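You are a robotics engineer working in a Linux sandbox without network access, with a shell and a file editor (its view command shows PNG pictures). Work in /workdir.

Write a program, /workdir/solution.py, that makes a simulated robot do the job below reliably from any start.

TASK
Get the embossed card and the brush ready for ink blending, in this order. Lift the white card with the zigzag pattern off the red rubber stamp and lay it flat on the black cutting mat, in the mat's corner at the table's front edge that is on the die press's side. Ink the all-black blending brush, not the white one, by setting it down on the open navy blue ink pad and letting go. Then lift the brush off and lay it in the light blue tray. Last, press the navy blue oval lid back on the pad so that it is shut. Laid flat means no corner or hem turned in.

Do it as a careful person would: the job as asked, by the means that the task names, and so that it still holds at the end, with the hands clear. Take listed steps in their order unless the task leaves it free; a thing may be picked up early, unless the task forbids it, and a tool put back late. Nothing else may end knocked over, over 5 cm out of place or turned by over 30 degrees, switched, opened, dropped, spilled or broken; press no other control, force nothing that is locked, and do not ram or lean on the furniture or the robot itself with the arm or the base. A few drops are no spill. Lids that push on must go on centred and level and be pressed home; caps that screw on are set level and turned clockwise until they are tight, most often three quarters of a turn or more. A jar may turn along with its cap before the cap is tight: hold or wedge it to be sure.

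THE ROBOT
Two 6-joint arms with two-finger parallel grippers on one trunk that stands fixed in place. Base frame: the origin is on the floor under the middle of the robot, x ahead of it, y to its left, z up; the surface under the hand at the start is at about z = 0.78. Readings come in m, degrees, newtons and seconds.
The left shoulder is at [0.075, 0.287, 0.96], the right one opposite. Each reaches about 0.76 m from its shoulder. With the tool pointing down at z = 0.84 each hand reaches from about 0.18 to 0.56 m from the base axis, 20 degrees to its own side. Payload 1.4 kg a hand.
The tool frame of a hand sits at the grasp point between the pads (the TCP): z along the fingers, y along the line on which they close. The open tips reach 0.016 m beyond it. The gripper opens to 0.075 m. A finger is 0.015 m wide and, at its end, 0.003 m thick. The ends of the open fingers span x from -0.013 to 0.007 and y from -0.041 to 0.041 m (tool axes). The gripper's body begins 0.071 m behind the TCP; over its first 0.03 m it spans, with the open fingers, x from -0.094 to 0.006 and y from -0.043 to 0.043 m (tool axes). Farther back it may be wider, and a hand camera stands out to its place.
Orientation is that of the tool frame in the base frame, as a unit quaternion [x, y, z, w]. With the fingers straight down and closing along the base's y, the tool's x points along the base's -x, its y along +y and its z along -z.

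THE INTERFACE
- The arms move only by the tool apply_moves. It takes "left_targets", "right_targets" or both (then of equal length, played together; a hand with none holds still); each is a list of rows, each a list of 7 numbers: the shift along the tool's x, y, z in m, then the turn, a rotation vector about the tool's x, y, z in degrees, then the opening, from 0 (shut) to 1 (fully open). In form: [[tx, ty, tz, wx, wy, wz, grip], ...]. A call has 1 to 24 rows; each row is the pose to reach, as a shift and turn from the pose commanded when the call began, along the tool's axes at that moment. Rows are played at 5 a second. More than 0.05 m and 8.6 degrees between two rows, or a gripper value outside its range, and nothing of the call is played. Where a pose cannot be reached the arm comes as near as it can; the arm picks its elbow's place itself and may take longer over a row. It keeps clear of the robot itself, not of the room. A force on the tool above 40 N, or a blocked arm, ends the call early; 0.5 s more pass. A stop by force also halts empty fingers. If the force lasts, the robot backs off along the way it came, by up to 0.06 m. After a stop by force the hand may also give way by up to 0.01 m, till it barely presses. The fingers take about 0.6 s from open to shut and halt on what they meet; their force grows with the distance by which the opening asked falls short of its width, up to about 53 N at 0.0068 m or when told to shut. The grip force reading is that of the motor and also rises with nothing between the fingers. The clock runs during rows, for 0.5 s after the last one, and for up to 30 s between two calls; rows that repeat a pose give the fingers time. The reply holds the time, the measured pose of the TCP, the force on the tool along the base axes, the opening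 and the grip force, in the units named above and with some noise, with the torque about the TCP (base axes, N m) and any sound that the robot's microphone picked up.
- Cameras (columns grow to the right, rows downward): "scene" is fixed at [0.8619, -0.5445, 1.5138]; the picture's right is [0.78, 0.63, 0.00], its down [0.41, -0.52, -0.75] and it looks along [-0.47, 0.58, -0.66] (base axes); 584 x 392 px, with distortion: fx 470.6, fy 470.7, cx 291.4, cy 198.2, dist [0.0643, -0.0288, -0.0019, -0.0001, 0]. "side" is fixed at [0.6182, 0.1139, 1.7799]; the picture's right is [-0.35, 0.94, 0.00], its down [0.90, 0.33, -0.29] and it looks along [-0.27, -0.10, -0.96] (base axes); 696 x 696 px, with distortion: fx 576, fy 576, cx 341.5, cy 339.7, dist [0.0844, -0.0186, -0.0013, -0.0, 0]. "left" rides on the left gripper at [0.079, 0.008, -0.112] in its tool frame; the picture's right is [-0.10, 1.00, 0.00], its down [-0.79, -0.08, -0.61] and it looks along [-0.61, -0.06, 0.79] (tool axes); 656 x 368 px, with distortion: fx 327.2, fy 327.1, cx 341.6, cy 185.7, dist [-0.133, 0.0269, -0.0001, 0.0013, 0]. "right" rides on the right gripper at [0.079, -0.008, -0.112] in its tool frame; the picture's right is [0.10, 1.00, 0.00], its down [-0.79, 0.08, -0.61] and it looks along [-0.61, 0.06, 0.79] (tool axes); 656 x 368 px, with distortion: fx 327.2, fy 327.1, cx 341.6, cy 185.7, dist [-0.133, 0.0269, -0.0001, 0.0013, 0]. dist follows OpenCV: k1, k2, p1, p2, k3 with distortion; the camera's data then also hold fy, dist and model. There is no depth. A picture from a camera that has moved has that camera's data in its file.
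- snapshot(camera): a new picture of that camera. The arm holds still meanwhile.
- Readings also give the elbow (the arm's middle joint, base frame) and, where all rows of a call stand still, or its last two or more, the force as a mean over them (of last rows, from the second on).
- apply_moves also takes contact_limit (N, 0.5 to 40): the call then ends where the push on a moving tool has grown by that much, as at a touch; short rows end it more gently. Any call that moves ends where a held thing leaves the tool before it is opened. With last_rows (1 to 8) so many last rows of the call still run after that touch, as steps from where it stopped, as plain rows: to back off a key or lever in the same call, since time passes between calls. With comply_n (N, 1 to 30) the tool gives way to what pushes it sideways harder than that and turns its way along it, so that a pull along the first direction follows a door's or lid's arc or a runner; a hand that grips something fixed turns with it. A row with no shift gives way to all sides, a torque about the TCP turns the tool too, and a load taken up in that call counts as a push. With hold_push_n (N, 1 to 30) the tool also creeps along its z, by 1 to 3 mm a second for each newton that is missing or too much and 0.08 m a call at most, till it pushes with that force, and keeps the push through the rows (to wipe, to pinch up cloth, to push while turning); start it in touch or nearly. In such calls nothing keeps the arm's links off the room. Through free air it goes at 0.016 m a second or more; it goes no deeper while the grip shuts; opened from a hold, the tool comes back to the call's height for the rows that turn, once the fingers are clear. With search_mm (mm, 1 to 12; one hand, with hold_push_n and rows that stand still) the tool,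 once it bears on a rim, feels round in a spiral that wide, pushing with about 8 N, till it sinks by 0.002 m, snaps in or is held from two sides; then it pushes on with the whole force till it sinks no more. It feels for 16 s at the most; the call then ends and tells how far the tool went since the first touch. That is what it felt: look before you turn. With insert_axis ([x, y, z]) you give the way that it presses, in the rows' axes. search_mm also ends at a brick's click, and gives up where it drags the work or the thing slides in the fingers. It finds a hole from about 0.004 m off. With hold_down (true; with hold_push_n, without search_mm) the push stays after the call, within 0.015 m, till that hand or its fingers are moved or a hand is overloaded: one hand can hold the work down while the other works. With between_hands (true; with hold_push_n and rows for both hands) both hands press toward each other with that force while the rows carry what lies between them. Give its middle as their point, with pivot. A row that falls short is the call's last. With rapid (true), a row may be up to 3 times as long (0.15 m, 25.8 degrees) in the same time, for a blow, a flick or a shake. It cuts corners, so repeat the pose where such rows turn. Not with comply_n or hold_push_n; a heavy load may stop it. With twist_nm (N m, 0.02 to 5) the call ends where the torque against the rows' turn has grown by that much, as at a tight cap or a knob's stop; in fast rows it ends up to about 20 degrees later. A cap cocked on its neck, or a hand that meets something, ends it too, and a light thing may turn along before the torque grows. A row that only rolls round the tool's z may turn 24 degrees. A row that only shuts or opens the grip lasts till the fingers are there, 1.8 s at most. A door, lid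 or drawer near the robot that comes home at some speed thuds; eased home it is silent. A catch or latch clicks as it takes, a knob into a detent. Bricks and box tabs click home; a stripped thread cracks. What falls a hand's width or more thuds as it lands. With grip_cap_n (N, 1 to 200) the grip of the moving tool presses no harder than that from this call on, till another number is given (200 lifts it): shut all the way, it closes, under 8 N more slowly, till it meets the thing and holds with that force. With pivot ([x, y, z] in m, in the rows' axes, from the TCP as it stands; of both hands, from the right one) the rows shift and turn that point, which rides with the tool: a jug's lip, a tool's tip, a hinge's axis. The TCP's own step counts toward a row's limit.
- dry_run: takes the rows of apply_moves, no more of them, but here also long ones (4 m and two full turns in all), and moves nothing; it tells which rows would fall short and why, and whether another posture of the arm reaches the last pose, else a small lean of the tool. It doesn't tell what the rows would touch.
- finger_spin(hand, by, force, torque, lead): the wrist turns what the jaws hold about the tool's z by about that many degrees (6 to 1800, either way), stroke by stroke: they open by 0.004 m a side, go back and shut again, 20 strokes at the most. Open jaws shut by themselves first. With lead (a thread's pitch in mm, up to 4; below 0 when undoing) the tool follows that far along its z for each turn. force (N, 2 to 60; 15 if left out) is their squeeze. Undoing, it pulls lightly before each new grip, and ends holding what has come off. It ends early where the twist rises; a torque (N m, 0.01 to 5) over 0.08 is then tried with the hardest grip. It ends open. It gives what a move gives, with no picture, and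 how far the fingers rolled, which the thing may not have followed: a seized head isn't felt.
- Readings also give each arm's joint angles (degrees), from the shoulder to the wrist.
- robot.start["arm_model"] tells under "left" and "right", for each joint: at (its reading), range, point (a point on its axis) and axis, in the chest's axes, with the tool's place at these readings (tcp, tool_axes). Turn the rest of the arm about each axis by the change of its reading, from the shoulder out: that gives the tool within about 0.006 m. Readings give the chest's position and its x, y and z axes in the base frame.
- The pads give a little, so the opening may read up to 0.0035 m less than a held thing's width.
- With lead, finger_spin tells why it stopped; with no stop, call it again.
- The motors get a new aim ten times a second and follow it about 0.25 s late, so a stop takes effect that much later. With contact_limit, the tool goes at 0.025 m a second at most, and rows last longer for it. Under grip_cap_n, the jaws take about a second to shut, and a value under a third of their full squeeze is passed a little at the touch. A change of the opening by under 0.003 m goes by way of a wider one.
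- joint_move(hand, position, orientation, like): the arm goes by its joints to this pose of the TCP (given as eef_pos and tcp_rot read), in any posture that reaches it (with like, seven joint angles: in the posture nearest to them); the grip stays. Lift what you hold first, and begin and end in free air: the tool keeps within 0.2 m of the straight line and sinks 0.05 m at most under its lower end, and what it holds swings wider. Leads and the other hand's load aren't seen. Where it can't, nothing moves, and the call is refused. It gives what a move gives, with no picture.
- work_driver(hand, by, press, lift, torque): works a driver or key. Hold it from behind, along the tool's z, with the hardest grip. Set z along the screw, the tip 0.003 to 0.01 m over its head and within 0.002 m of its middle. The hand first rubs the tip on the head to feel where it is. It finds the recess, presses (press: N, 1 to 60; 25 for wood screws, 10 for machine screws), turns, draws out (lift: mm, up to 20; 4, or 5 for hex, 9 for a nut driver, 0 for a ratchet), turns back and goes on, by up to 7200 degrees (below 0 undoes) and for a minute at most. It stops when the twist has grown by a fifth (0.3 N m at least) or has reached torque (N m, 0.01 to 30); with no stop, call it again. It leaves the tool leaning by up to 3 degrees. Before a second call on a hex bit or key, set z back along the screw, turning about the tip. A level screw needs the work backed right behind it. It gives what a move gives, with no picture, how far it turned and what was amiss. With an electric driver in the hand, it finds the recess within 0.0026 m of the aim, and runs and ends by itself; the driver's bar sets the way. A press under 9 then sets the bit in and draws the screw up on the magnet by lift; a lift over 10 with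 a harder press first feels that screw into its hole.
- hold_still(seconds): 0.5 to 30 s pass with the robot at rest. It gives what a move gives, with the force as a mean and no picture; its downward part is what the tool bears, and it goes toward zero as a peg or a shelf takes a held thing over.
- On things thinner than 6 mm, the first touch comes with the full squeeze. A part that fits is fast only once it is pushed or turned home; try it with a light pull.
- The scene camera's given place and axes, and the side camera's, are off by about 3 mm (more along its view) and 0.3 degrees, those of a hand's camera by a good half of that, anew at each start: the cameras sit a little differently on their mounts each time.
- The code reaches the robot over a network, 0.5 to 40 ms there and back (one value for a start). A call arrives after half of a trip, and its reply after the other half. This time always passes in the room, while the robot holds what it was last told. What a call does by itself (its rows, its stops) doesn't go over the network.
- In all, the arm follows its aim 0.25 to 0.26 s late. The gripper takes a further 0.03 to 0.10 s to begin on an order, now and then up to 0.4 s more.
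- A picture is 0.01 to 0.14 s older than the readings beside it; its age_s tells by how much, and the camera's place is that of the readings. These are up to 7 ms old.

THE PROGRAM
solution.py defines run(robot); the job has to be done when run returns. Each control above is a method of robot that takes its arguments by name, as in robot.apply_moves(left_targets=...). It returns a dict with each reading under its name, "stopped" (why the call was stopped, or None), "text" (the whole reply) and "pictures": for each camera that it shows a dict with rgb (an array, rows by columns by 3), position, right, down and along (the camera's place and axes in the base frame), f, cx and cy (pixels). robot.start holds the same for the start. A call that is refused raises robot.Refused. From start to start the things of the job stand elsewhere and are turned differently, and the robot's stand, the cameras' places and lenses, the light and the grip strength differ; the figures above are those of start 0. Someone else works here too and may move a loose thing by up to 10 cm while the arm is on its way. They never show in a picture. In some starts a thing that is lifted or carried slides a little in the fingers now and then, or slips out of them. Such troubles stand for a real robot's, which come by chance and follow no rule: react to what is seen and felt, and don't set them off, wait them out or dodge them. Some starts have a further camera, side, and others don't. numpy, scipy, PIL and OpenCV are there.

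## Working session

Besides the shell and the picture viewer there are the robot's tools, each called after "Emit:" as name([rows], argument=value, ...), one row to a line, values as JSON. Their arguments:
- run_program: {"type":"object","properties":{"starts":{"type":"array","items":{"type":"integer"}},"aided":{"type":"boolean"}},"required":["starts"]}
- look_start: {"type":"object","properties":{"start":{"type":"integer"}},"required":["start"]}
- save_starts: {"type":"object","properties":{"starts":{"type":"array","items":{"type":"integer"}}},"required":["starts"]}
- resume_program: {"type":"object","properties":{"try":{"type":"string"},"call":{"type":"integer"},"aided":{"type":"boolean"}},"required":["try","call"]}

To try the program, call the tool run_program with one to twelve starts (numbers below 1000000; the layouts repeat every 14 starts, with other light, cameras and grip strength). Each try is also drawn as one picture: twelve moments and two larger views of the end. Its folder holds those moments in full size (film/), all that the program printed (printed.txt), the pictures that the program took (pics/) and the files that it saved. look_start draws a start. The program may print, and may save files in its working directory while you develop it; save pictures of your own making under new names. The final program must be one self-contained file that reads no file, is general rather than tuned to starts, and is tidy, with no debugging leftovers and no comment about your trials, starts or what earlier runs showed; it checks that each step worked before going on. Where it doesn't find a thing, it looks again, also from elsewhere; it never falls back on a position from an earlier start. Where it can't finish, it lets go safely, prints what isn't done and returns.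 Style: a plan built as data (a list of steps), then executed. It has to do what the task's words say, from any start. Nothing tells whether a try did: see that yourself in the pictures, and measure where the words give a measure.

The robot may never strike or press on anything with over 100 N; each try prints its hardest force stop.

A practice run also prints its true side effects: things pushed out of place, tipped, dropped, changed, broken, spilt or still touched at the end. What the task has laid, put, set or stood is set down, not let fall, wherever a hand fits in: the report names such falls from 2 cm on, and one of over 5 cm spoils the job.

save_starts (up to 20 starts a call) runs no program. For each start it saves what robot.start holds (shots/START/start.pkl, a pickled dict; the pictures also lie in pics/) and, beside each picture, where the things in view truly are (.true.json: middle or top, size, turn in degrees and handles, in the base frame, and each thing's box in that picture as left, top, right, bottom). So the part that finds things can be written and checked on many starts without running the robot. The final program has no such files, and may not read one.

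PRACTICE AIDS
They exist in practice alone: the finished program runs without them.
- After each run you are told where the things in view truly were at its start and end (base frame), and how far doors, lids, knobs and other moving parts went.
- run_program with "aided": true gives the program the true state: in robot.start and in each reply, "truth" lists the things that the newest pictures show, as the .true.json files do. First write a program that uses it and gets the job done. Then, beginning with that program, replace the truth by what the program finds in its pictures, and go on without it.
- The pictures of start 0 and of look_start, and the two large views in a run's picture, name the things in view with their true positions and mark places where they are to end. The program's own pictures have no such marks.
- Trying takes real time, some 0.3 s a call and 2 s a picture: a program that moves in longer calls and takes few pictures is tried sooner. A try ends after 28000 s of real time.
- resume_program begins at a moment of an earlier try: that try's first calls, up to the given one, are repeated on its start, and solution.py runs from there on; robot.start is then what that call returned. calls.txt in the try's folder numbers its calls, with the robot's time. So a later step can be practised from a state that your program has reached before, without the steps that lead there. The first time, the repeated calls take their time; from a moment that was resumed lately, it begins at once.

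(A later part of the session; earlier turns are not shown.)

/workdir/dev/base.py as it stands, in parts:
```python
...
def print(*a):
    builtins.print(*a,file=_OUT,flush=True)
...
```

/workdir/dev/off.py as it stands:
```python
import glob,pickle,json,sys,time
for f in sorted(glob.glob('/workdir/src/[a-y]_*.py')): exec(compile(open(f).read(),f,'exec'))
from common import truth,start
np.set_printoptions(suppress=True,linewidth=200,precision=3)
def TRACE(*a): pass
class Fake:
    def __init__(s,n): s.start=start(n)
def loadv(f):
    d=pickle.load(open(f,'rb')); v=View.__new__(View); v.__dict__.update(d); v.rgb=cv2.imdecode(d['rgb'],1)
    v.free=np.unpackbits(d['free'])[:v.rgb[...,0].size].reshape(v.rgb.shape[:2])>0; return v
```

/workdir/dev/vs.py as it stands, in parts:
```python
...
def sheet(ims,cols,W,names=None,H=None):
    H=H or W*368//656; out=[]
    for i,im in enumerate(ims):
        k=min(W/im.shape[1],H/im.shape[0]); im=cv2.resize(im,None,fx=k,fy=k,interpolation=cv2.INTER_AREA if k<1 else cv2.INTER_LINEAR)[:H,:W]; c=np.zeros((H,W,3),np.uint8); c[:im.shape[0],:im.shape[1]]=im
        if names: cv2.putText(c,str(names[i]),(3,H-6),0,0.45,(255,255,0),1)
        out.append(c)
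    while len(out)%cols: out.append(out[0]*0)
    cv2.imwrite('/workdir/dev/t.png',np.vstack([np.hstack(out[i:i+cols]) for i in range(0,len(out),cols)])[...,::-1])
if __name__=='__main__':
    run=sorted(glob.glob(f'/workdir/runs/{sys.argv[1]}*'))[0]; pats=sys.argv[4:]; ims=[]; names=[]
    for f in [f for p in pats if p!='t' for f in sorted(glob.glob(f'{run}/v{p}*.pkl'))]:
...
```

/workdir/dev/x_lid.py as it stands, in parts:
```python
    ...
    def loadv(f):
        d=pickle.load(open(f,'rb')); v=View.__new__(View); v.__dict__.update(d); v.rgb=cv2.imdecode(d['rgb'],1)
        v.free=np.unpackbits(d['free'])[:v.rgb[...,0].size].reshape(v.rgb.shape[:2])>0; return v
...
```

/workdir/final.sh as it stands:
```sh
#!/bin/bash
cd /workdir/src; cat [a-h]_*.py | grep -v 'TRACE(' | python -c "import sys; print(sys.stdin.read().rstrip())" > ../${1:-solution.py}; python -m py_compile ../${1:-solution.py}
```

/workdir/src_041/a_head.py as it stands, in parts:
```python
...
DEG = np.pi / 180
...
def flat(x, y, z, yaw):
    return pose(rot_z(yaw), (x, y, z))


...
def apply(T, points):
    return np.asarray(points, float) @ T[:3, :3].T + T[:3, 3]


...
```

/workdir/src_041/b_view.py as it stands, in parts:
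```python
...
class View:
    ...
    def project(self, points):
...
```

Emit:
run_program(starts=[139,138,112,113,115,116,117,118,119,121,123,125], aided=true)

```text
start 139: the program ran to its end; ended at 344 s after 318 calls; force stops 0; side effects: none; picture: runs/053_start139/film.png
truly, at the start (base frame, m): zigzag card middle [0.742, 0.069, 0.789], its own corners [[0.654, 0.069, 0.789], [0.72, -0.016, 0.788], [0.831, 0.07, 0.789], [0.764, 0.155, 0.789]], 100% lying open; near left corner of the cutting mat top [0.555, 0.105, 0.782], turned -90.0 degrees; blending brush middle [0.332, 0.039, 0.792], turned 176.0 degrees; ink pad middle [0.39, -0.067, 0.787], turned 116.0 degrees; powder tray top [0.289, -0.332, 0.783], turned -130.0 degrees; ink pad lid middle [0.26, -0.1, 0.786], turned -90.0 degrees; heat tool switch middle [0.517, -0.178, 0.838], slid to 0.0 (shut 0.0, open 0.01); powder tray middle [0.289, -0.332, 0.791], turned -130.0 degrees; heat tool middle [0.546, -0.122, 0.808], turned 62.0 degrees; heat tool stand middle [0.543, -0.129, 0.793], turned to -0.0 degrees (shut 0.0, open 80.0); clear press plate middle [0.485, 0.318, 0.781], turned -88.0 degrees; opal powder jar middle [0.675, -0.218, 0.799], turned -152.0 degrees
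truly, at the end (base frame, m): zigzag card middle [0.74, 0.07, 0.789], its own corners [[0.652, 0.076, 0.789], [0.712, -0.014, 0.789], [0.828, 0.064, 0.789], [0.768, 0.154, 0.789]], 100% lying open; near left corner of the cutting mat top [0.555, 0.105, 0.782], turned -90.0 degrees; blending brush middle [0.332, 0.039, 0.792], turned 176.0 degrees; ink pad middle [0.39, -0.067, 0.787], turned 116.0 degrees; powder tray top [0.289, -0.332, 0.783], turned -130.0 degrees; powder tray middle [0.289, -0.332, 0.791], turned -130.0 degrees; heatproof tile middle [0.508, -0.505, 0.783], turned -90.0 degrees; clear press plate middle [0.485, 0.318, 0.781], turned -88.0 degrees; card offcut middle [0.54, 0.448, 0.78], its own corners [[0.491, 0.448, 0.78], [0.497, 0.425, 0.78], [0.589, 0.448, 0.78], [0.583, 0.471, 0.78]], 100% lying open; ink pad lid middle [0.26, -0.1, 0.786], turned -90.0 degrees; heat tool cord middle [0.495, -0.69, 0.785]
truly, parts that move: heat tool switch slides from 0 (shut) to 10 (open) mm: 0 at the start, 0 to 0 on the way, 0 at the end; heat tool stand turns from 0 (shut) to 80 (open) degrees: -0 at the start, -0 to -0 on the way, -0 at the end; press bed slides from 0 (shut) to 270 (open) mm: 0 at the start, 0 to 0 on the way, 0 at the end; die press crank turns from 0 (shut) to 1432 (open) degrees: 0 at the start, 0 to 0 on the way, 0 at the end; press roller turns from 0 (shut) to 360 (open) degrees: 0 at the start, 0 to 0 on the way, 0 at the end
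All done.

start 138: the program ran to its end; ended at 339 s after 314 calls; force stops 0; side effects: none; picture: runs/053_start138/film.png
truly, at the start (base frame, m): zigzag card middle [0.742, 0.119, 0.789], its own corners [[0.654, 0.119, 0.789], [0.72, 0.034, 0.788], [0.831, 0.12, 0.789], [0.764, 0.205, 0.789]], 100% lying open; near left corner of the cutting mat top [0.555, 0.155, 0.782], turned -90.0 degrees; blending brush middle [0.369, 0.222, 0.792], turned -17.0 degrees; ink pad middle [0.355, 0.01, 0.787], turned 79.0 degrees; powder tray top [0.27, -0.241, 0.783], turned -69.0 degrees; ink pad lid middle [0.26, -0.05, 0.786], turned -90.0 degrees; powder tray middle [0.27, -0.241, 0.791], turned -69.0 degrees; heat tool switch middle [0.517, -0.128, 0.838], slid to 0.0 (shut 0.0, open 0.01); clear press plate middle [0.485, 0.368, 0.781], turned -88.0 degrees; heat tool middle [0.546, -0.072, 0.808], turned 62.0 degrees; heat tool stand middle [0.543, -0.079, 0.793], turned to -0.0 degrees (shut 0.0, open 80.0); card offcut middle [0.54, 0.498, 0.78], its own corners [[0.491, 0.498, 0.78], [0.497, 0.475, 0.78], [0.589, 0.498, 0.78], [0.583, 0.521, 0.78]], 100% lying open; die storage board middle [0.672, 0.362, 0.781], turned -92.0 degrees; lattice cover die middle [0.674, 0.362, 0.782], turned -94.0 degrees
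truly, at the end (base frame, m): zigzag card middle [0.759, 0.116, 0.789], its own corners [[0.67, 0.116, 0.789], [0.737, 0.031, 0.788], [0.847, 0.117, 0.789], [0.781, 0.202, 0.789]], 100% lying open; near left corner of the cutting mat top [0.555, 0.155, 0.782], turned -90.0 degrees; blending brush middle [0.369, 0.222, 0.792], turned -17.0 degrees; ink pad middle [0.355, 0.01, 0.787], turned 79.0 degrees; powder tray top [0.27, -0.241, 0.783], turned -69.0 degrees; powder tray middle [0.27, -0.241, 0.791], turned -69.0 degrees; clear press plate middle [0.485, 0.368, 0.781], turned -88.0 degrees; heatproof tile middle [0.508, -0.455, 0.783], turned -90.0 degrees; card offcut middle [0.54, 0.498, 0.78], its own corners [[0.491, 0.498, 0.78], [0.497, 0.475, 0.78], [0.589, 0.498, 0.78], [0.583, 0.521, 0.78]], 100% lying open; heat tool cord middle [0.495, -0.64, 0.785]; ink pad lid middle [0.26, -0.05, 0.786], turned -90.0 degrees
truly, parts that move: heat tool switch slides from 0 (shut) to 10 (open) mm: 0 at the start, 0 to 0 on the way, 0 at the end; heat tool stand turns from 0 (shut) to 80 (open) degrees: -0 at the start, -0 to -0 on the way, -0 at the end; press bed slides from 0 (shut) to 270 (open) mm: 0 at the start, 0 to 0 on the way, 0 at the end; die press crank turns from 0 (shut) to 1432 (open) degrees: 0 at the start, 0 to 0 on the way, 0 at the end; press roller turns from 0 (shut) to 360 (open) degrees: 0 at the start, 0 to 0 on the way, 0 at the end
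All done.

start 112: the program ran to its end; ended at 325 s after 311 calls; force stops 0; side effects: none; picture: runs/053_start112/film.png
truly, at the start (base frame, m): zigzag card middle [0.742, 0.069, 0.789], its own corners [[0.654, 0.069, 0.789], [0.72, -0.016, 0.788], [0.831, 0.07, 0.789], [0.764, 0.155, 0.789]], 100% lying open; near left corner of the cutting mat top [0.555, 0.105, 0.782], turned -90.0 degrees; blending brush middle [0.287, 0.129, 0.792], turned 76.0 degrees; ink pad middle [0.389, -0.036, 0.787], turned -116.0 degrees; powder tray top [0.257, -0.319, 0.783], turned -98.0 degrees; ink pad lid middle [0.26, -0.1, 0.786], turned -90.0 degrees; heat tool switch middle [0.517, -0.178, 0.838], slid to 0.0 (shut 0.0, open 0.01); powder tray middle [0.257, -0.319, 0.791], turned -98.0 degrees; heat tool middle [0.546, -0.122, 0.808], turned 62.0 degrees; heat tool stand middle [0.543, -0.129, 0.793], turned to -0.0 degrees (shut 0.0, open 80.0); clear press plate middle [0.485, 0.318, 0.781], turned -88.0 degrees; opal powder jar middle [0.675, -0.218, 0.799], turned -152.0 degrees; graph paper middle [0.702, -0.128, 0.783], its own corners [[0.63, 0.024, 0.783], [0.574, -0.237, 0.783], [0.774, -0.28, 0.783], [0.83, -0.019, 0.783]], 100% lying open; cutting mat middle [0.706, -0.102, 0.781], turned -90.0 degrees
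truly, at the end (base frame, m): zigzag card middle [0.733, 0.074, 0.789], its own corners [[0.645, 0.077, 0.789], [0.707, -0.011, 0.789], [0.822, 0.07, 0.789], [0.759, 0.158, 0.789]], 100% lying open; near left corner of the cutting mat top [0.555, 0.105, 0.782], turned -90.0 degrees; blending brush middle [0.287, 0.129, 0.792], turned 76.0 degrees; ink pad middle [0.389, -0.036, 0.787], turned -116.0 degrees; powder tray top [0.257, -0.319, 0.783], turned -98.0 degrees; powder tray middle [0.257, -0.319, 0.791], turned -98.0 degrees; heatproof tile middle [0.508, -0.505, 0.783], turned -90.0 degrees; clear press plate middle [0.485, 0.318, 0.781], turned -88.0 degrees; card offcut middle [0.54, 0.448, 0.78], its own corners [[0.491, 0.448, 0.78], [0.497, 0.425, 0.78], [0.589, 0.448, 0.78], [0.583, 0.471, 0.78]], 100% lying open; ink pad lid middle [0.26, -0.1, 0.786], turned -90.0 degrees; heat tool cord middle [0.495, -0.69, 0.785]
truly, parts that move: heat tool switch slides from 0 (shut) to 10 (open) mm: 0 at the start, 0 to 0 on the way, 0 at the end; heat tool stand turns from 0 (shut) to 80 (open) degrees: -0 at the start, -0 to -0 on the way, -0 at the end; die press crank turns from 0 (shut) to 1432 (open) degrees: 0 at the start, 0 to 0 on the way, 0 at the end; press bed slides from 0 (shut) to 270 (open) mm: 0 at the start, 0 to 0 on the way, 0 at the end; press roller turns from 0 (shut) to 360 (open) degrees: 0 at the start, 0 to 0 on the way, 0 at the end
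All done.

start 113: the program ran to its end; ended at 335 s after 322 calls; force stops 0; side effects: none; picture: runs/053_start113/film.png
truly, at the start (base frame, m): zigzag card middle [0.742, 0.069, 0.789], its own corners [[0.654, 0.069, 0.789], [0.72, -0.016, 0.788], [0.831, 0.07, 0.789], [0.764, 0.155, 0.789]], 100% lying open; near left corner of the cutting mat top [0.555, 0.105, 0.782], turned -90.0 degrees; blending brush middle [0.245, 0.132, 0.792], turned -43.0 degrees; ink pad middle [0.401, -0.035, 0.787], turned 96.0 degrees; powder tray top [0.332, -0.323, 0.783], turned -167.0 degrees; ink pad lid middle [0.26, -0.1, 0.786], turned -90.0 degrees; powder tray middle [0.332, -0.323, 0.791], turned -167.0 degrees; heat tool switch middle [0.517, -0.178, 0.838], slid to 0.0 (shut 0.0, open 0.01); clear press plate middle [0.485, 0.318, 0.781], turned -88.0 degrees; heat tool middle [0.546, -0.122, 0.808], turned 62.0 degrees; heat tool stand middle [0.543, -0.129, 0.793], turned to -0.0 degrees (shut 0.0, open 80.0); card offcut middle [0.54, 0.448, 0.78], its own corners [[0.491, 0.448, 0.78], [0.497, 0.425, 0.78], [0.589, 0.448, 0.78], [0.583, 0.471, 0.78]], 100% lying open
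truly, at the end (base frame, m): zigzag card middle [0.749, 0.064, 0.789], its own corners [[0.662, 0.077, 0.789], [0.714, -0.017, 0.788], [0.837, 0.051, 0.789], [0.784, 0.145, 0.789]], 100% lying open; near left corner of the cutting mat top [0.555, 0.105, 0.782], turned -90.0 degrees; blending brush middle [0.245, 0.132, 0.792], turned -43.0 degrees; ink pad middle [0.401, -0.035, 0.787], turned 96.0 degrees; powder tray top [0.332, -0.323, 0.783], turned -167.0 degrees; powder tray middle [0.332, -0.323, 0.791], turned -167.0 degrees; heatproof tile middle [0.508, -0.505, 0.783], turned -90.0 degrees; clear press plate middle [0.485, 0.318, 0.781], turned -88.0 degrees; ink pad lid middle [0.26, -0.1, 0.786], turned -90.0 degrees; card offcut middle [0.54, 0.448, 0.78], its own corners [[0.491, 0.448, 0.78], [0.497, 0.425, 0.78], [0.589, 0.448, 0.78], [0.583, 0.471, 0.78]], 100% lying open; heat tool cord middle [0.495, -0.69, 0.785]
truly, parts that move: heat tool switch slides from 0 (shut) to 10 (open) mm: 0 at the start, 0 to 0 on the way, 0 at the end; heat tool stand turns from 0 (shut) to 80 (open) degrees: -0 at the start, -0 to -0 on the way, -0 at the end; press bed slides from 0 (shut) to 270 (open) mm: 0 at the start, 0 to 0 on the way, 0 at the end; die press crank turns from 0 (shut) to 1432 (open) degrees: 0 at the start, 0 to 0 on the way, 0 at the end
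All done.

start 115: the program ran to its end; ended at 319 s after 312 calls; force stops 0; side effects: none; picture: runs/053_start115/film.png
truly, at the start (base frame, m): zigzag card middle [0.742, 0.069, 0.789], its own corners [[0.654, 0.069, 0.789], [0.72, -0.016, 0.788], [0.831, 0.07, 0.789], [0.764, 0.155, 0.789]], 100% lying open; near left corner of the cutting mat top [0.555, 0.105, 0.782], turned -90.0 degrees; blending brush middle [0.289, 0.082, 0.792], turned 49.0 degrees; ink pad middle [0.385, -0.067, 0.787], turned -98.0 degrees; powder tray top [0.29, -0.309, 0.783], turned 79.0 degrees; ink pad lid middle [0.26, -0.1, 0.786], turned -90.0 degrees; powder tray middle [0.29, -0.309, 0.791], turned 79.0 degrees; heat tool switch middle [0.517, -0.178, 0.838], slid to 0.0 (shut 0.0, open 0.01); heat tool middle [0.546, -0.122, 0.808], turned 62.0 degrees; heat tool stand middle [0.543, -0.129, 0.793], turned to -0.0 degrees (shut 0.0, open 80.0); clear press plate middle [0.485, 0.318, 0.781], turned -88.0 degrees; opal powder jar middle [0.675, -0.218, 0.799], turned -152.0 degrees
truly, at the end (base frame, m): zigzag card middle [0.743, 0.071, 0.789], its own corners [[0.654, 0.07, 0.789], [0.721, -0.015, 0.789], [0.831, 0.072, 0.789], [0.764, 0.157, 0.789]], 100% lying open; near left corner of the cutting mat top [0.555, 0.105, 0.782], turned -90.0 degrees; blending brush middle [0.289, 0.082, 0.792], turned 49.0 degrees; ink pad middle [0.385, -0.067, 0.787], turned -98.0 degrees; powder tray top [0.29, -0.309, 0.783], turned 79.0 degrees; powder tray middle [0.29, -0.309, 0.791], turned 79.0 degrees; heatproof tile middle [0.508, -0.505, 0.783], turned -90.0 degrees; clear press plate middle [0.485, 0.318, 0.781], turned -88.0 degrees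; ink pad lid middle [0.26, -0.1, 0.786], turned -90.0 degrees; card offcut middle [0.54, 0.448, 0.78], its own corners [[0.491, 0.448, 0.78], [0.497, 0.425, 0.78], [0.589, 0.448, 0.78], [0.583, 0.471, 0.78]], 100% lying open; heat tool cord middle [0.494, -0.69, 0.785]; heat tool switch middle [0.513, -0.178, 0.838], slid to 0.0 (shut 0.0, open 0.01)
truly, parts that move: heat tool switch slides from 0 (shut) to 10 (open) mm: 0 at the start, 0 to 0 on the way, 0 at the end; heat tool stand turns from 0 (shut) to 80 (open) degrees: -0 at the start, -0 to -0 on the way, -0 at the end; die press crank turns from 0 (shut) to 1432 (open) degrees: 0 at the start, 0 to 0 on the way, 0 at the end; press bed slides from 0 (shut) to 270 (open) mm: 0 at the start, 0 to 0 on the way, 0 at the end; press roller turns from 0 (shut) to 360 (open) degrees: 0 at the start, 0 to 0 on the way, 0 at the end
All done.

start 116: the program ran to its end; ended at 329 s after 315 calls; force stops 0; side effects: none; picture: runs/053_start116/film.png
truly, at the start (base frame, m): zigzag card middle [0.742, 0.069, 0.789], its own corners [[0.654, 0.069, 0.789], [0.72, -0.016, 0.788], [0.831, 0.07, 0.789], [0.764, 0.155, 0.789]], 100% lying open; near left corner of the cutting mat top [0.555, 0.105, 0.782], turned -90.0 degrees; blending brush middle [0.377, 0.118, 0.792], turned -15.0 degrees; ink pad middle [0.379, -0.069, 0.787], turned -16.0 degrees; powder tray top [0.302, -0.375, 0.783], turned 159.0 degrees; ink pad lid middle [0.26, -0.1, 0.786], turned -90.0 degrees; heat tool switch middle [0.517, -0.178, 0.838], slid to 0.0 (shut 0.0, open 0.01); powder tray middle [0.302, -0.375, 0.791], turned 159.0 degrees; heat tool middle [0.546, -0.122, 0.808], turned 62.0 degrees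; heat tool stand middle [0.543, -0.129, 0.793], turned to -0.0 degrees (shut 0.0, open 80.0); clear press plate middle [0.485, 0.318, 0.781], turned -88.0 degrees; opal powder jar middle [0.675, -0.218, 0.799], turned -152.0 degrees; card offcut middle [0.54, 0.448, 0.78], its own corners [[0.491, 0.448, 0.78], [0.497, 0.425, 0.78], [0.589, 0.448, 0.78], [0.583, 0.471, 0.78]], 100% lying open
truly, at the end (base frame, m): zigzag card middle [0.739, 0.071, 0.789], its own corners [[0.651, 0.078, 0.789], [0.71, -0.013, 0.789], [0.827, 0.064, 0.789], [0.768, 0.154, 0.789]], 100% lying open; near left corner of the cutting mat top [0.555, 0.105, 0.782], turned -90.0 degrees; blending brush middle [0.377, 0.118, 0.792], turned -15.0 degrees; ink pad middle [0.379, -0.069, 0.787], turned -16.0 degrees; powder tray top [0.302, -0.375, 0.783], turned 159.0 degrees; powder tray middle [0.302, -0.375, 0.791], turned 159.0 degrees; heatproof tile middle [0.508, -0.505, 0.783], turned -90.0 degrees; clear press plate middle [0.485, 0.318, 0.781], turned -88.0 degrees; card offcut middle [0.54, 0.448, 0.78], its own corners [[0.491, 0.448, 0.78], [0.497, 0.425, 0.78], [0.589, 0.448, 0.78], [0.583, 0.471, 0.78]], 100% lying open; ink pad lid middle [0.26, -0.1, 0.786], turned -90.0 degrees; heat tool cord middle [0.494, -0.69, 0.785]
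truly, parts that move: heat tool switch slides from 0 (shut) to 10 (open) mm: 0 at the start, 0 to 0 on the way, 0 at the end; heat tool stand turns from 0 (shut) to 80 (open) degrees: -0 at the start, -0 to -0 on the way, -0 at the end; die press crank turns from 0 (shut) to 1432 (open) degrees: 0 at the start, 0 to 0 on the way, 0 at the end; press bed slides from 0 (shut) to 270 (open) mm: 0 at the start, 0 to 0 on the way, 0 at the end
All done.

start 117: the program ran to its end; ended at 324 s after 314 calls; force stops 0; side effects: none; picture: runs/053_start117/film.png
truly, at the start (base frame, m): zigzag card middle [0.742, 0.069, 0.789], its own corners [[0.654, 0.069, 0.789], [0.72, -0.016, 0.788], [0.831, 0.07, 0.789], [0.764, 0.155, 0.789]], 100% lying open; near left corner of the cutting mat top [0.555, 0.105, 0.782], turned -90.0 degrees; blending brush middle [0.317, 0.049, 0.792], turned -33.0 degrees; ink pad middle [0.384, -0.169, 0.787], turned -117.0 degrees; powder tray top [0.294, -0.399, 0.783], turned -52.0 degrees; ink pad lid middle [0.26, -0.1, 0.786], turned -90.0 degrees; heat tool switch middle [0.517, -0.178, 0.838], slid to 0.0 (shut 0.0, open 0.01); heat tool middle [0.546, -0.122, 0.808], turned 62.0 degrees; heat tool stand middle [0.543, -0.129, 0.793], turned to -0.0 degrees (shut 0.0, open 80.0); powder tray middle [0.294, -0.399, 0.791], turned -52.0 degrees; clear press plate middle [0.485, 0.318, 0.781], turned -88.0 degrees; opal powder jar middle [0.675, -0.218, 0.799], turned -152.0 degrees
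truly, at the end (base frame, m): zigzag card middle [0.745, 0.069, 0.789], its own corners [[0.657, 0.078, 0.789], [0.713, -0.014, 0.789], [0.833, 0.059, 0.789], [0.777, 0.151, 0.789]], 100% lying open; near left corner of the cutting mat top [0.555, 0.105, 0.782], turned -90.0 degrees; blending brush middle [0.317, 0.049, 0.792], turned -33.0 degrees; ink pad middle [0.384, -0.169, 0.787], turned -117.0 degrees; powder tray top [0.294, -0.399, 0.783], turned -52.0 degrees; powder tray middle [0.294, -0.399, 0.791], turned -52.0 degrees; heatproof tile middle [0.508, -0.505, 0.783], turned -90.0 degrees; clear press plate middle [0.485, 0.318, 0.781], turned -88.0 degrees; card offcut middle [0.54, 0.448, 0.78], its own corners [[0.491, 0.448, 0.78], [0.497, 0.425, 0.78], [0.589, 0.448, 0.78], [0.583, 0.471, 0.78]], 100% lying open; ink pad lid middle [0.26, -0.1, 0.786], turned -90.0 degrees; heat tool cord middle [0.495, -0.69, 0.785]
truly, parts that move: heat tool switch slides from 0 (shut) to 10 (open) mm: 0 at the start, 0 to 0 on the way, 0 at the end; heat tool stand turns from 0 (shut) to 80 (open) degrees: -0 at the start, -0 to -0 on the way, -0 at the end; die press crank turns from 0 (shut) to 1432 (open) degrees: 0 at the start, 0 to 0 on the way, 0 at the end; press bed slides from 0 (shut) to 270 (open) mm: 0 at the start, 0 to 0 on the way, 0 at the end; press roller turns from 0 (shut) to 360 (open) degrees: 0 at the start, 0 to 0 on the way, 0 at the end
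All done.

start 118: the program ran to its end; ended at 327 s after 313 calls; force stops 0; side effects: none; picture: runs/053_start118/film.png
truly, at the start (base frame, m): zigzag card middle [0.742, 0.069, 0.789], its own corners [[0.654, 0.069, 0.789], [0.72, -0.016, 0.788], [0.831, 0.07, 0.789], [0.764, 0.155, 0.789]], 100% lying open; near left corner of the cutting mat top [0.555, 0.105, 0.782], turned -90.0 degrees; blending brush middle [0.256, 0.149, 0.792], turned 39.0 degrees; ink pad middle [0.37, -0.126, 0.787], turned -96.0 degrees; powder tray top [0.298, -0.382, 0.783], turned 11.0 degrees; ink pad lid middle [0.26, -0.1, 0.786], turned -90.0 degrees; heat tool switch middle [0.517, -0.178, 0.838], slid to 0.0 (shut 0.0, open 0.01); powder tray middle [0.298, -0.382, 0.791], turned 11.0 degrees; heat tool middle [0.546, -0.122, 0.808], turned 62.0 degrees; heat tool stand middle [0.543, -0.129, 0.793], turned to -0.0 degrees (shut 0.0, open 80.0); clear press plate middle [0.485, 0.318, 0.781], turned -88.0 degrees; opal powder jar middle [0.675, -0.218, 0.799], turned -152.0 degrees; card offcut middle [0.54, 0.448, 0.78], its own corners [[0.491, 0.448, 0.78], [0.497, 0.425, 0.78], [0.589, 0.448, 0.78], [0.583, 0.471, 0.78]], 100% lying open
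truly, at the end (base frame, m): zigzag card middle [0.757, 0.064, 0.789], its own corners [[0.669, 0.065, 0.789], [0.733, -0.022, 0.788], [0.846, 0.062, 0.789], [0.781, 0.149, 0.789]], 100% lying open; near left corner of the cutting mat top [0.555, 0.105, 0.782], turned -90.0 degrees; blending brush middle [0.256, 0.149, 0.792], turned 39.0 degrees; ink pad middle [0.37, -0.126, 0.787], turned -96.0 degrees; powder tray top [0.298, -0.382, 0.783], turned 11.0 degrees; powder tray middle [0.298, -0.382, 0.791], turned 11.0 degrees; clear press plate middle [0.485, 0.318, 0.781], turned -88.0 degrees; heatproof tile middle [0.508, -0.505, 0.783], turned -90.0 degrees; card offcut middle [0.54, 0.448, 0.78], its own corners [[0.491, 0.448, 0.78], [0.497, 0.425, 0.78], [0.589, 0.448, 0.78], [0.583, 0.471, 0.78]], 100% lying open; ink pad lid middle [0.26, -0.1, 0.786], turned -90.0 degrees; heat tool cord middle [0.495, -0.691, 0.785]
truly, parts that move: heat tool switch slides from 0 (shut) to 10 (open) mm: 0 at the start, 0 to 0 on the way, 0 at the end; heat tool stand turns from 0 (shut) to 80 (open) degrees: -0 at the start, -0 to -0 on the way, -0 at the end; die press crank turns from 0 (shut) to 1432 (open) degrees: 0 at the start, 0 to 0 on the way, 0 at the end; press bed slides from 0 (shut) to 270 (open) mm: 0 at the start, 0 to 0 on the way, 0 at the end; press roller turns from 0 (shut) to 360 (open) degrees: 0 at the start, 0 to 0 on the way, 0 at the end
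All done.

start 119: the program ran to its end; ended at 334 s after 313 calls; force stops 0; side effects: none; picture: runs/053_start119/film.png
truly, at the start (base frame, m): zigzag card middle [0.742, 0.069, 0.789], its own corners [[0.654, 0.069, 0.789], [0.72, -0.016, 0.788], [0.831, 0.07, 0.789], [0.764, 0.155, 0.789]], 100% lying open; near left corner of the cutting mat top [0.555, 0.105, 0.782], turned -90.0 degrees; blending brush middle [0.337, 0.12, 0.792], turned 169.0 degrees; ink pad middle [0.381, -0.006, 0.787], turned -3.0 degrees; powder tray top [0.301, -0.413, 0.783], turned -23.0 degrees; ink pad lid middle [0.26, -0.1, 0.786], turned -90.0 degrees; heat tool switch middle [0.517, -0.178, 0.838], slid to 0.0 (shut 0.0, open 0.01); heat tool middle [0.546, -0.122, 0.808], turned 62.0 degrees; heat tool stand middle [0.543, -0.129, 0.793], turned to -0.0 degrees (shut 0.0, open 80.0); powder tray middle [0.301, -0.413, 0.791], turned -23.0 degrees; clear press plate middle [0.485, 0.318, 0.781], turned -88.0 degrees; opal powder jar middle [0.675, -0.218, 0.799], turned -152.0 degrees; card offcut middle [0.54, 0.448, 0.78], its own corners [[0.491, 0.448, 0.78], [0.497, 0.425, 0.78], [0.589, 0.448, 0.78], [0.583, 0.471, 0.78]], 100% lying open
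truly, at the end (base frame, m): zigzag card middle [0.752, 0.065, 0.789], its own corners [[0.664, 0.07, 0.789], [0.726, -0.019, 0.788], [0.841, 0.061, 0.789], [0.779, 0.15, 0.789]], 100% lying open; near left corner of the cutting mat top [0.555, 0.105, 0.782], turned -90.0 degrees; blending brush middle [0.337, 0.12, 0.792], turned 169.0 degrees; ink pad middle [0.381, -0.006, 0.787], turned -3.0 degrees; powder tray top [0.301, -0.413, 0.783], turned -23.0 degrees; powder tray middle [0.301, -0.413, 0.791], turned -23.0 degrees; heatproof tile middle [0.508, -0.505, 0.783], turned -90.0 degrees; clear press plate middle [0.485, 0.318, 0.781], turned -88.0 degrees; card offcut middle [0.54, 0.448, 0.78], its own corners [[0.491, 0.448, 0.78], [0.497, 0.425, 0.78], [0.589, 0.448, 0.78], [0.583, 0.471, 0.78]], 100% lying open; ink pad lid middle [0.26, -0.1, 0.786], turned -90.0 degrees; heat tool cord middle [0.494, -0.69, 0.785]
truly, parts that move: heat tool switch slides from 0 (shut) to 10 (open) mm: 0 at the start, 0 to 0 on the way, 0 at the end; heat tool stand turns from 0 (shut) to 80 (open) degrees: -0 at the start, -0 to -0 on the way, -0 at the end; die press crank turns from 0 (shut) to 1432 (open) degrees: 0 at the start, 0 to 0 on the way, 0 at the end; press bed slides from 0 (shut) to 270 (open) mm: 0 at the start, 0 to 0 on the way, 0 at the end; press roller turns from 0 (shut) to 360 (open) degrees: 0 at the start, 0 to 0 on the way, 0 at the end
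All done.

start 121: the program ran to its end; ended at 342 s after 325 calls; force stops 0; side effects: none; picture: runs/053_start121/film.png
truly, at the start (base frame, m): zigzag card middle [0.742, 0.069, 0.789], its own corners [[0.654, 0.069, 0.789], [0.72, -0.016, 0.788], [0.831, 0.07, 0.789], [0.764, 0.155, 0.789]], 100% lying open; near left corner of the cutting mat top [0.555, 0.105, 0.782], turned -90.0 degrees; blending brush middle [0.388, 0.194, 0.792], turned -177.0 degrees; ink pad middle [0.368, -0.088, 0.787], turned -162.0 degrees; powder tray top [0.314, -0.334, 0.783], turned 59.0 degrees; ink pad lid middle [0.26, -0.1, 0.786], turned -90.0 degrees; heat tool switch middle [0.517, -0.178, 0.838], slid to 0.0 (shut 0.0, open 0.01); powder tray middle [0.314, -0.334, 0.791], turned 59.0 degrees; heat tool middle [0.546, -0.122, 0.808], turned 62.0 degrees; heat tool stand middle [0.543, -0.129, 0.793], turned to -0.0 degrees (shut 0.0, open 80.0); clear press plate middle [0.485, 0.318, 0.781], turned -88.0 degrees; opal powder jar middle [0.675, -0.218, 0.799], turned -152.0 degrees; graph paper middle [0.702, -0.128, 0.783], its own corners [[0.63, 0.024, 0.783], [0.574, -0.237, 0.783], [0.774, -0.28, 0.783], [0.83, -0.019, 0.783]], 100% lying open
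truly, at the end (base frame, m): zigzag card middle [0.735, 0.074, 0.789], its own corners [[0.646, 0.077, 0.789], [0.709, -0.011, 0.789], [0.823, 0.071, 0.789], [0.76, 0.159, 0.789]], 100% lying open; near left corner of the cutting mat top [0.555, 0.105, 0.782], turned -90.0 degrees; blending brush middle [0.388, 0.194, 0.792], turned -177.0 degrees; ink pad middle [0.368, -0.088, 0.787], turned -162.0 degrees; powder tray top [0.314, -0.334, 0.783], turned 59.0 degrees; powder tray middle [0.314, -0.334, 0.791], turned 59.0 degrees; heatproof tile middle [0.508, -0.505, 0.783], turned -90.0 degrees; clear press plate middle [0.485, 0.318, 0.781], turned -88.0 degrees; card offcut middle [0.54, 0.448, 0.78], its own corners [[0.491, 0.448, 0.78], [0.497, 0.425, 0.78], [0.589, 0.448, 0.78], [0.583, 0.471, 0.78]], 100% lying open; ink pad lid middle [0.26, -0.1, 0.786], turned -90.0 degrees; heat tool cord middle [0.495, -0.69, 0.785]
truly, parts that move: heat tool switch slides from 0 (shut) to 10 (open) mm: 0 at the start, 0 to 0 on the way, 0 at the end; heat tool stand turns from 0 (shut) to 80 (open) degrees: -0 at the start, -0 to -0 on the way, -0 at the end; press bed slides from 0 (shut) to 270 (open) mm: 0 at the start, 0 to 0 on the way, 0 at the end; die press crank turns from 0 (shut) to 1432 (open) degrees: 0 at the start, 0 to 0 on the way, 0 at the end; press roller turns from 0 (shut) to 360 (open) degrees: 0 at the start, 0 to 0 on the way, 0 at the end
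All done.

start 123: the program ran to its end; ended at 328 s after 314 calls; force stops 0; side effects: card is still touched; picture: runs/053_start123/film.png
truly, at the start (base frame, m): zigzag card middle [0.742, 0.069, 0.789], its own corners [[0.654, 0.069, 0.789], [0.72, -0.016, 0.788], [0.831, 0.07, 0.789], [0.764, 0.155, 0.789]], 100% lying open; near left corner of the cutting mat top [0.555, 0.105, 0.782], turned -90.0 degrees; blending brush middle [0.343, 0.177, 0.792], turned -162.0 degrees; ink pad middle [0.377, -0.055, 0.787], turned 120.0 degrees; powder tray top [0.346, -0.294, 0.783], turned -175.0 degrees; ink pad lid middle [0.26, -0.1, 0.786], turned -90.0 degrees; heat tool switch middle [0.517, -0.178, 0.838], slid to 0.0 (shut 0.0, open 0.01); powder tray middle [0.346, -0.294, 0.791], turned -175.0 degrees; heat tool middle [0.546, -0.122, 0.808], turned 62.0 degrees; heat tool stand middle [0.543, -0.129, 0.793], turned to -0.0 degrees (shut 0.0, open 80.0); clear press plate middle [0.485, 0.318, 0.781], turned -88.0 degrees; opal powder jar middle [0.675, -0.218, 0.799], turned -152.0 degrees; graph paper middle [0.702, -0.128, 0.783], its own corners [[0.63, 0.024, 0.783], [0.574, -0.237, 0.783], [0.774, -0.28, 0.783], [0.83, -0.019, 0.783]], 100% lying open; card offcut middle [0.54, 0.448, 0.78], its own corners [[0.491, 0.448, 0.78], [0.497, 0.425, 0.78], [0.589, 0.448, 0.78], [0.583, 0.471, 0.78]], 100% lying open; cutting mat middle [0.706, -0.102, 0.781], turned -90.0 degrees
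truly, at the end (base frame, m): zigzag card middle [0.177, 0.473, 0.917], its own corners [[0.22, 0.441, 0.988], [0.258, 0.508, 0.912], [0.135, 0.503, 0.845], [0.096, 0.437, 0.922]], 60% lying open; near left corner of the cutting mat top [0.555, 0.105, 0.782], turned -90.0 degrees; blending brush middle [0.343, 0.177, 0.792], turned -162.0 degrees; ink pad middle [0.377, -0.055, 0.787], turned 120.0 degrees; powder tray top [0.346, -0.294, 0.783], turned -175.0 degrees; powder tray middle [0.346, -0.294, 0.791], turned -175.0 degrees; heatproof tile middle [0.508, -0.505, 0.783], turned -90.0 degrees; clear press plate middle [0.485, 0.318, 0.781], turned -88.0 degrees; card offcut middle [0.54, 0.448, 0.78], its own corners [[0.491, 0.448, 0.78], [0.497, 0.425, 0.78], [0.589, 0.448, 0.78], [0.583, 0.471, 0.78]], 100% lying open; ink pad lid middle [0.26, -0.1, 0.786], turned -90.0 degrees; heat tool cord middle [0.496, -0.691, 0.785]
truly, parts that move: heat tool switch slides from 0 (shut) to 10 (open) mm: 0 at the start, 0 to 0 on the way, 0 at the end; heat tool stand turns from 0 (shut) to 80 (open) degrees: -0 at the start, -0 to -0 on the way, -0 at the end; die press crank turns from 0 (shut) to 1432 (open) degrees: 0 at the start, 0 to 0 on the way, 0 at the end; press bed slides from 0 (shut) to 270 (open) mm: 0 at the start, 0 to 0 on the way, 0 at the end; press roller turns from 0 (shut) to 360 (open) degrees: 0 at the start, 0 to 0 on the way, 0 at the end
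All done.

start 125: the program ran to its end; ended at 330 s after 315 calls; force stops 0; side effects: none; picture: runs/053_start125/film.png
truly, at the start (base frame, m): zigzag card middle [0.742, 0.069, 0.789], its own corners [[0.654, 0.069, 0.789], [0.72, -0.016, 0.788], [0.831, 0.07, 0.789], [0.764, 0.155, 0.789]], 100% lying open; near left corner of the cutting mat top [0.555, 0.105, 0.782], turned -90.0 degrees; blending brush middle [0.332, 0.039, 0.792], turned 176.0 degrees; ink pad middle [0.39, -0.067, 0.787], turned 116.0 degrees; powder tray top [0.289, -0.332, 0.783], turned -130.0 degrees; ink pad lid middle [0.26, -0.1, 0.786], turned -90.0 degrees; heat tool switch middle [0.517, -0.178, 0.838], slid to 0.0 (shut 0.0, open 0.01); powder tray middle [0.289, -0.332, 0.791], turned -130.0 degrees; heat tool middle [0.546, -0.122, 0.808], turned 62.0 degrees; heat tool stand middle [0.543, -0.129, 0.793], turned to -0.0 degrees (shut 0.0, open 80.0); clear press plate middle [0.485, 0.318, 0.781], turned -88.0 degrees; opal powder jar middle [0.675, -0.218, 0.799], turned -152.0 degrees
truly, at the end (base frame, m): zigzag card middle [0.735, 0.074, 0.789], its own corners [[0.647, 0.081, 0.789], [0.706, -0.009, 0.789], [0.823, 0.067, 0.789], [0.764, 0.157, 0.789]], 100% lying open; near left corner of the cutting mat top [0.555, 0.105, 0.782], turned -90.0 degrees; blending brush middle [0.332, 0.039, 0.792], turned 176.0 degrees; ink pad middle [0.39, -0.067, 0.787], turned 116.0 degrees; powder tray top [0.289, -0.332, 0.783], turned -130.0 degrees; powder tray middle [0.289, -0.332, 0.791], turned -130.0 degrees; heatproof tile middle [0.508, -0.505, 0.783], turned -90.0 degrees; clear press plate middle [0.485, 0.318, 0.781], turned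 -88.0 degrees; card offcut middle [0.54, 0.448, 0.78], its own corners [[0.491, 0.448, 0.78], [0.497, 0.425, 0.78], [0.589, 0.448, 0.78], [0.583, 0.471, 0.78]], 100% lying open; ink pad lid middle [0.26, -0.1, 0.786], turned -90.0 degrees; heat tool cord middle [0.495, -0.691, 0.785]
truly, parts that move: heat tool switch slides from 0 (shut) to 10 (open) mm: 0 at the start, 0 to 0 on the way, 0 at the end; heat tool stand turns from 0 (shut) to 80 (open) degrees: -0 at the start, -0 to -0 on the way, -0 at the end; press bed slides from 0 (shut) to 270 (open) mm: 0 at the start, 0 to 0 on the way, 0 at the end; die press crank turns from 0 (shut) to 1432 (open) degrees: 0 at the start, 0 to 0 on the way, 0 at the end; press roller turns from 0 (shut) to 360 (open) degrees: 0 at the start, 0 to 0 on the way, 0 at the end
All done.
```

```bash
cd /workdir; ./final.sh; cd dev; cat > hz.py <<'E'
# hz.py RUN : change of the heap between watch pictures
from vs import *
def patch(v,M,x,y):
    xs=np.arange(*x,0.001); ys=np.arange(*y,0.001)
    P=apply(M,np.stack([*np.meshgrid(xs,ys,indexing='ij'),np.zeros((len(xs),len(ys)))],-1))
    m=v.project(P.reshape(-1,3)).reshape(len(xs),len(ys),2).astype(np.float32)
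    return cv2.remap(v.rgb,m[...,0],m[...,1],cv2.INTER_CUBIC)
ims=[];names=[]
for run in sorted(glob.glob(f'/workdir/runs/{sys.argv[1]}*')):
    lay=int(run.split('start')[1])%14
    M={2:flat(0.706,-0.002,0.782,0),8:flat(0.756,0.148,0.782,0),10:flat(0.642,0.427,0.782,45*DEG)}.get(lay,flat(0.706,-0.102,0.782,0))
    vs=[loadv(f) for f in sorted(glob.glob(run+'/v*_watch.pkl'))]
    ps=[cv2.cvtColor(patch(v,M,(-0.06,0.06),(-0.07,0.01)),cv2.COLOR_RGB2GRAY).astype(np.float32) for v in vs]
    ps=[cv2.GaussianBlur(p,(0,0),2)/cv2.GaussianBlur(p,(0,0),8) for p in ps]
    print(run.split('/')[-1],len(ps),*[f'{1000*np.abs(a-b).mean():.0f}' for a,b in zip(ps,ps[1:])])
    ims.append(patch(vs[-1],M,(-0.15,0.15),(-0.2,0.25))[::-1,::-1]); names.append(run.split('start')[1])
sheet(ims,6,300,names,H=200)
E
python hz.py 053
```

```text
053_start112 30 4 2 2 2 2 2 2 2 2 2 2 2 2 2 2 2 2 2 7 2 2 2 2 2 2 2 2 3 2
053_start113 30 7 5 5 5 5 5 5 5 5 5 5 5 5 5 5 5 5 5 5 5 5 5 5 5 5 5 5 5 5
053_start115 30 nan nan nan nan nan nan nan nan nan nan nan nan nan nan nan nan nan nan nan nan nan nan nan nan nan nan nan nan nan
053_start116 30 23 4 3 3 3 4 4 3 3 3 4 4 3 4 3 5 3 2 3 2 3 3 6 6 3 2 6 7 3
053_start117 30 4 3 3 3 3 3 3 3 3 3 3 3 3 3 3 3 3 3 3 3 3 3 3 2 3 3 7 3 3
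053_start118 30 6 3 3 3 3 4 3 4 4 3 3 4 3 3 3 4 3 3 3 3 3 3 3 3 4 3 3 3 3
053_start119 30 nan nan nan nan nan nan nan nan nan nan nan nan nan nan nan nan nan nan nan nan nan nan nan nan nan nan nan nan nan
053_start121 30 9 8 7 8 7 8 7 7 8 8 8 8 7 7 8 7 7 7 13 8 8 7 7 7 8 7 7 7 7
053_start123 30 6 3 3 3 3 3 3 3 3 3 3 3 3 3 3 3 3 3 3 12 3 3 6 6 4 4 3 5 3
053_start125 30 7 4 16 16 3 3 23 23 3 3 28 28 3 3 3 3 3 58 20 10 7 30 26 17 18 18 14 7 8
053_start138 30 nan nan nan nan nan nan nan nan nan nan nan nan nan nan nan nan nan nan nan nan nan nan nan nan nan nan nan nan nan
053_start139 30 6 3 3 3 3 3 3 3 3 3 3 3 3 3 3 3 4 3 3 3 3 3 3 3 3 3 11 5 3/workdir/dev/hz.py:14: RuntimeWarning: invalid value encountered in divide
  ps=[cv2.GaussianBlur(p,(0,0),2)/cv2.GaussianBlur(p,(0,0),8) for p in ps]
```

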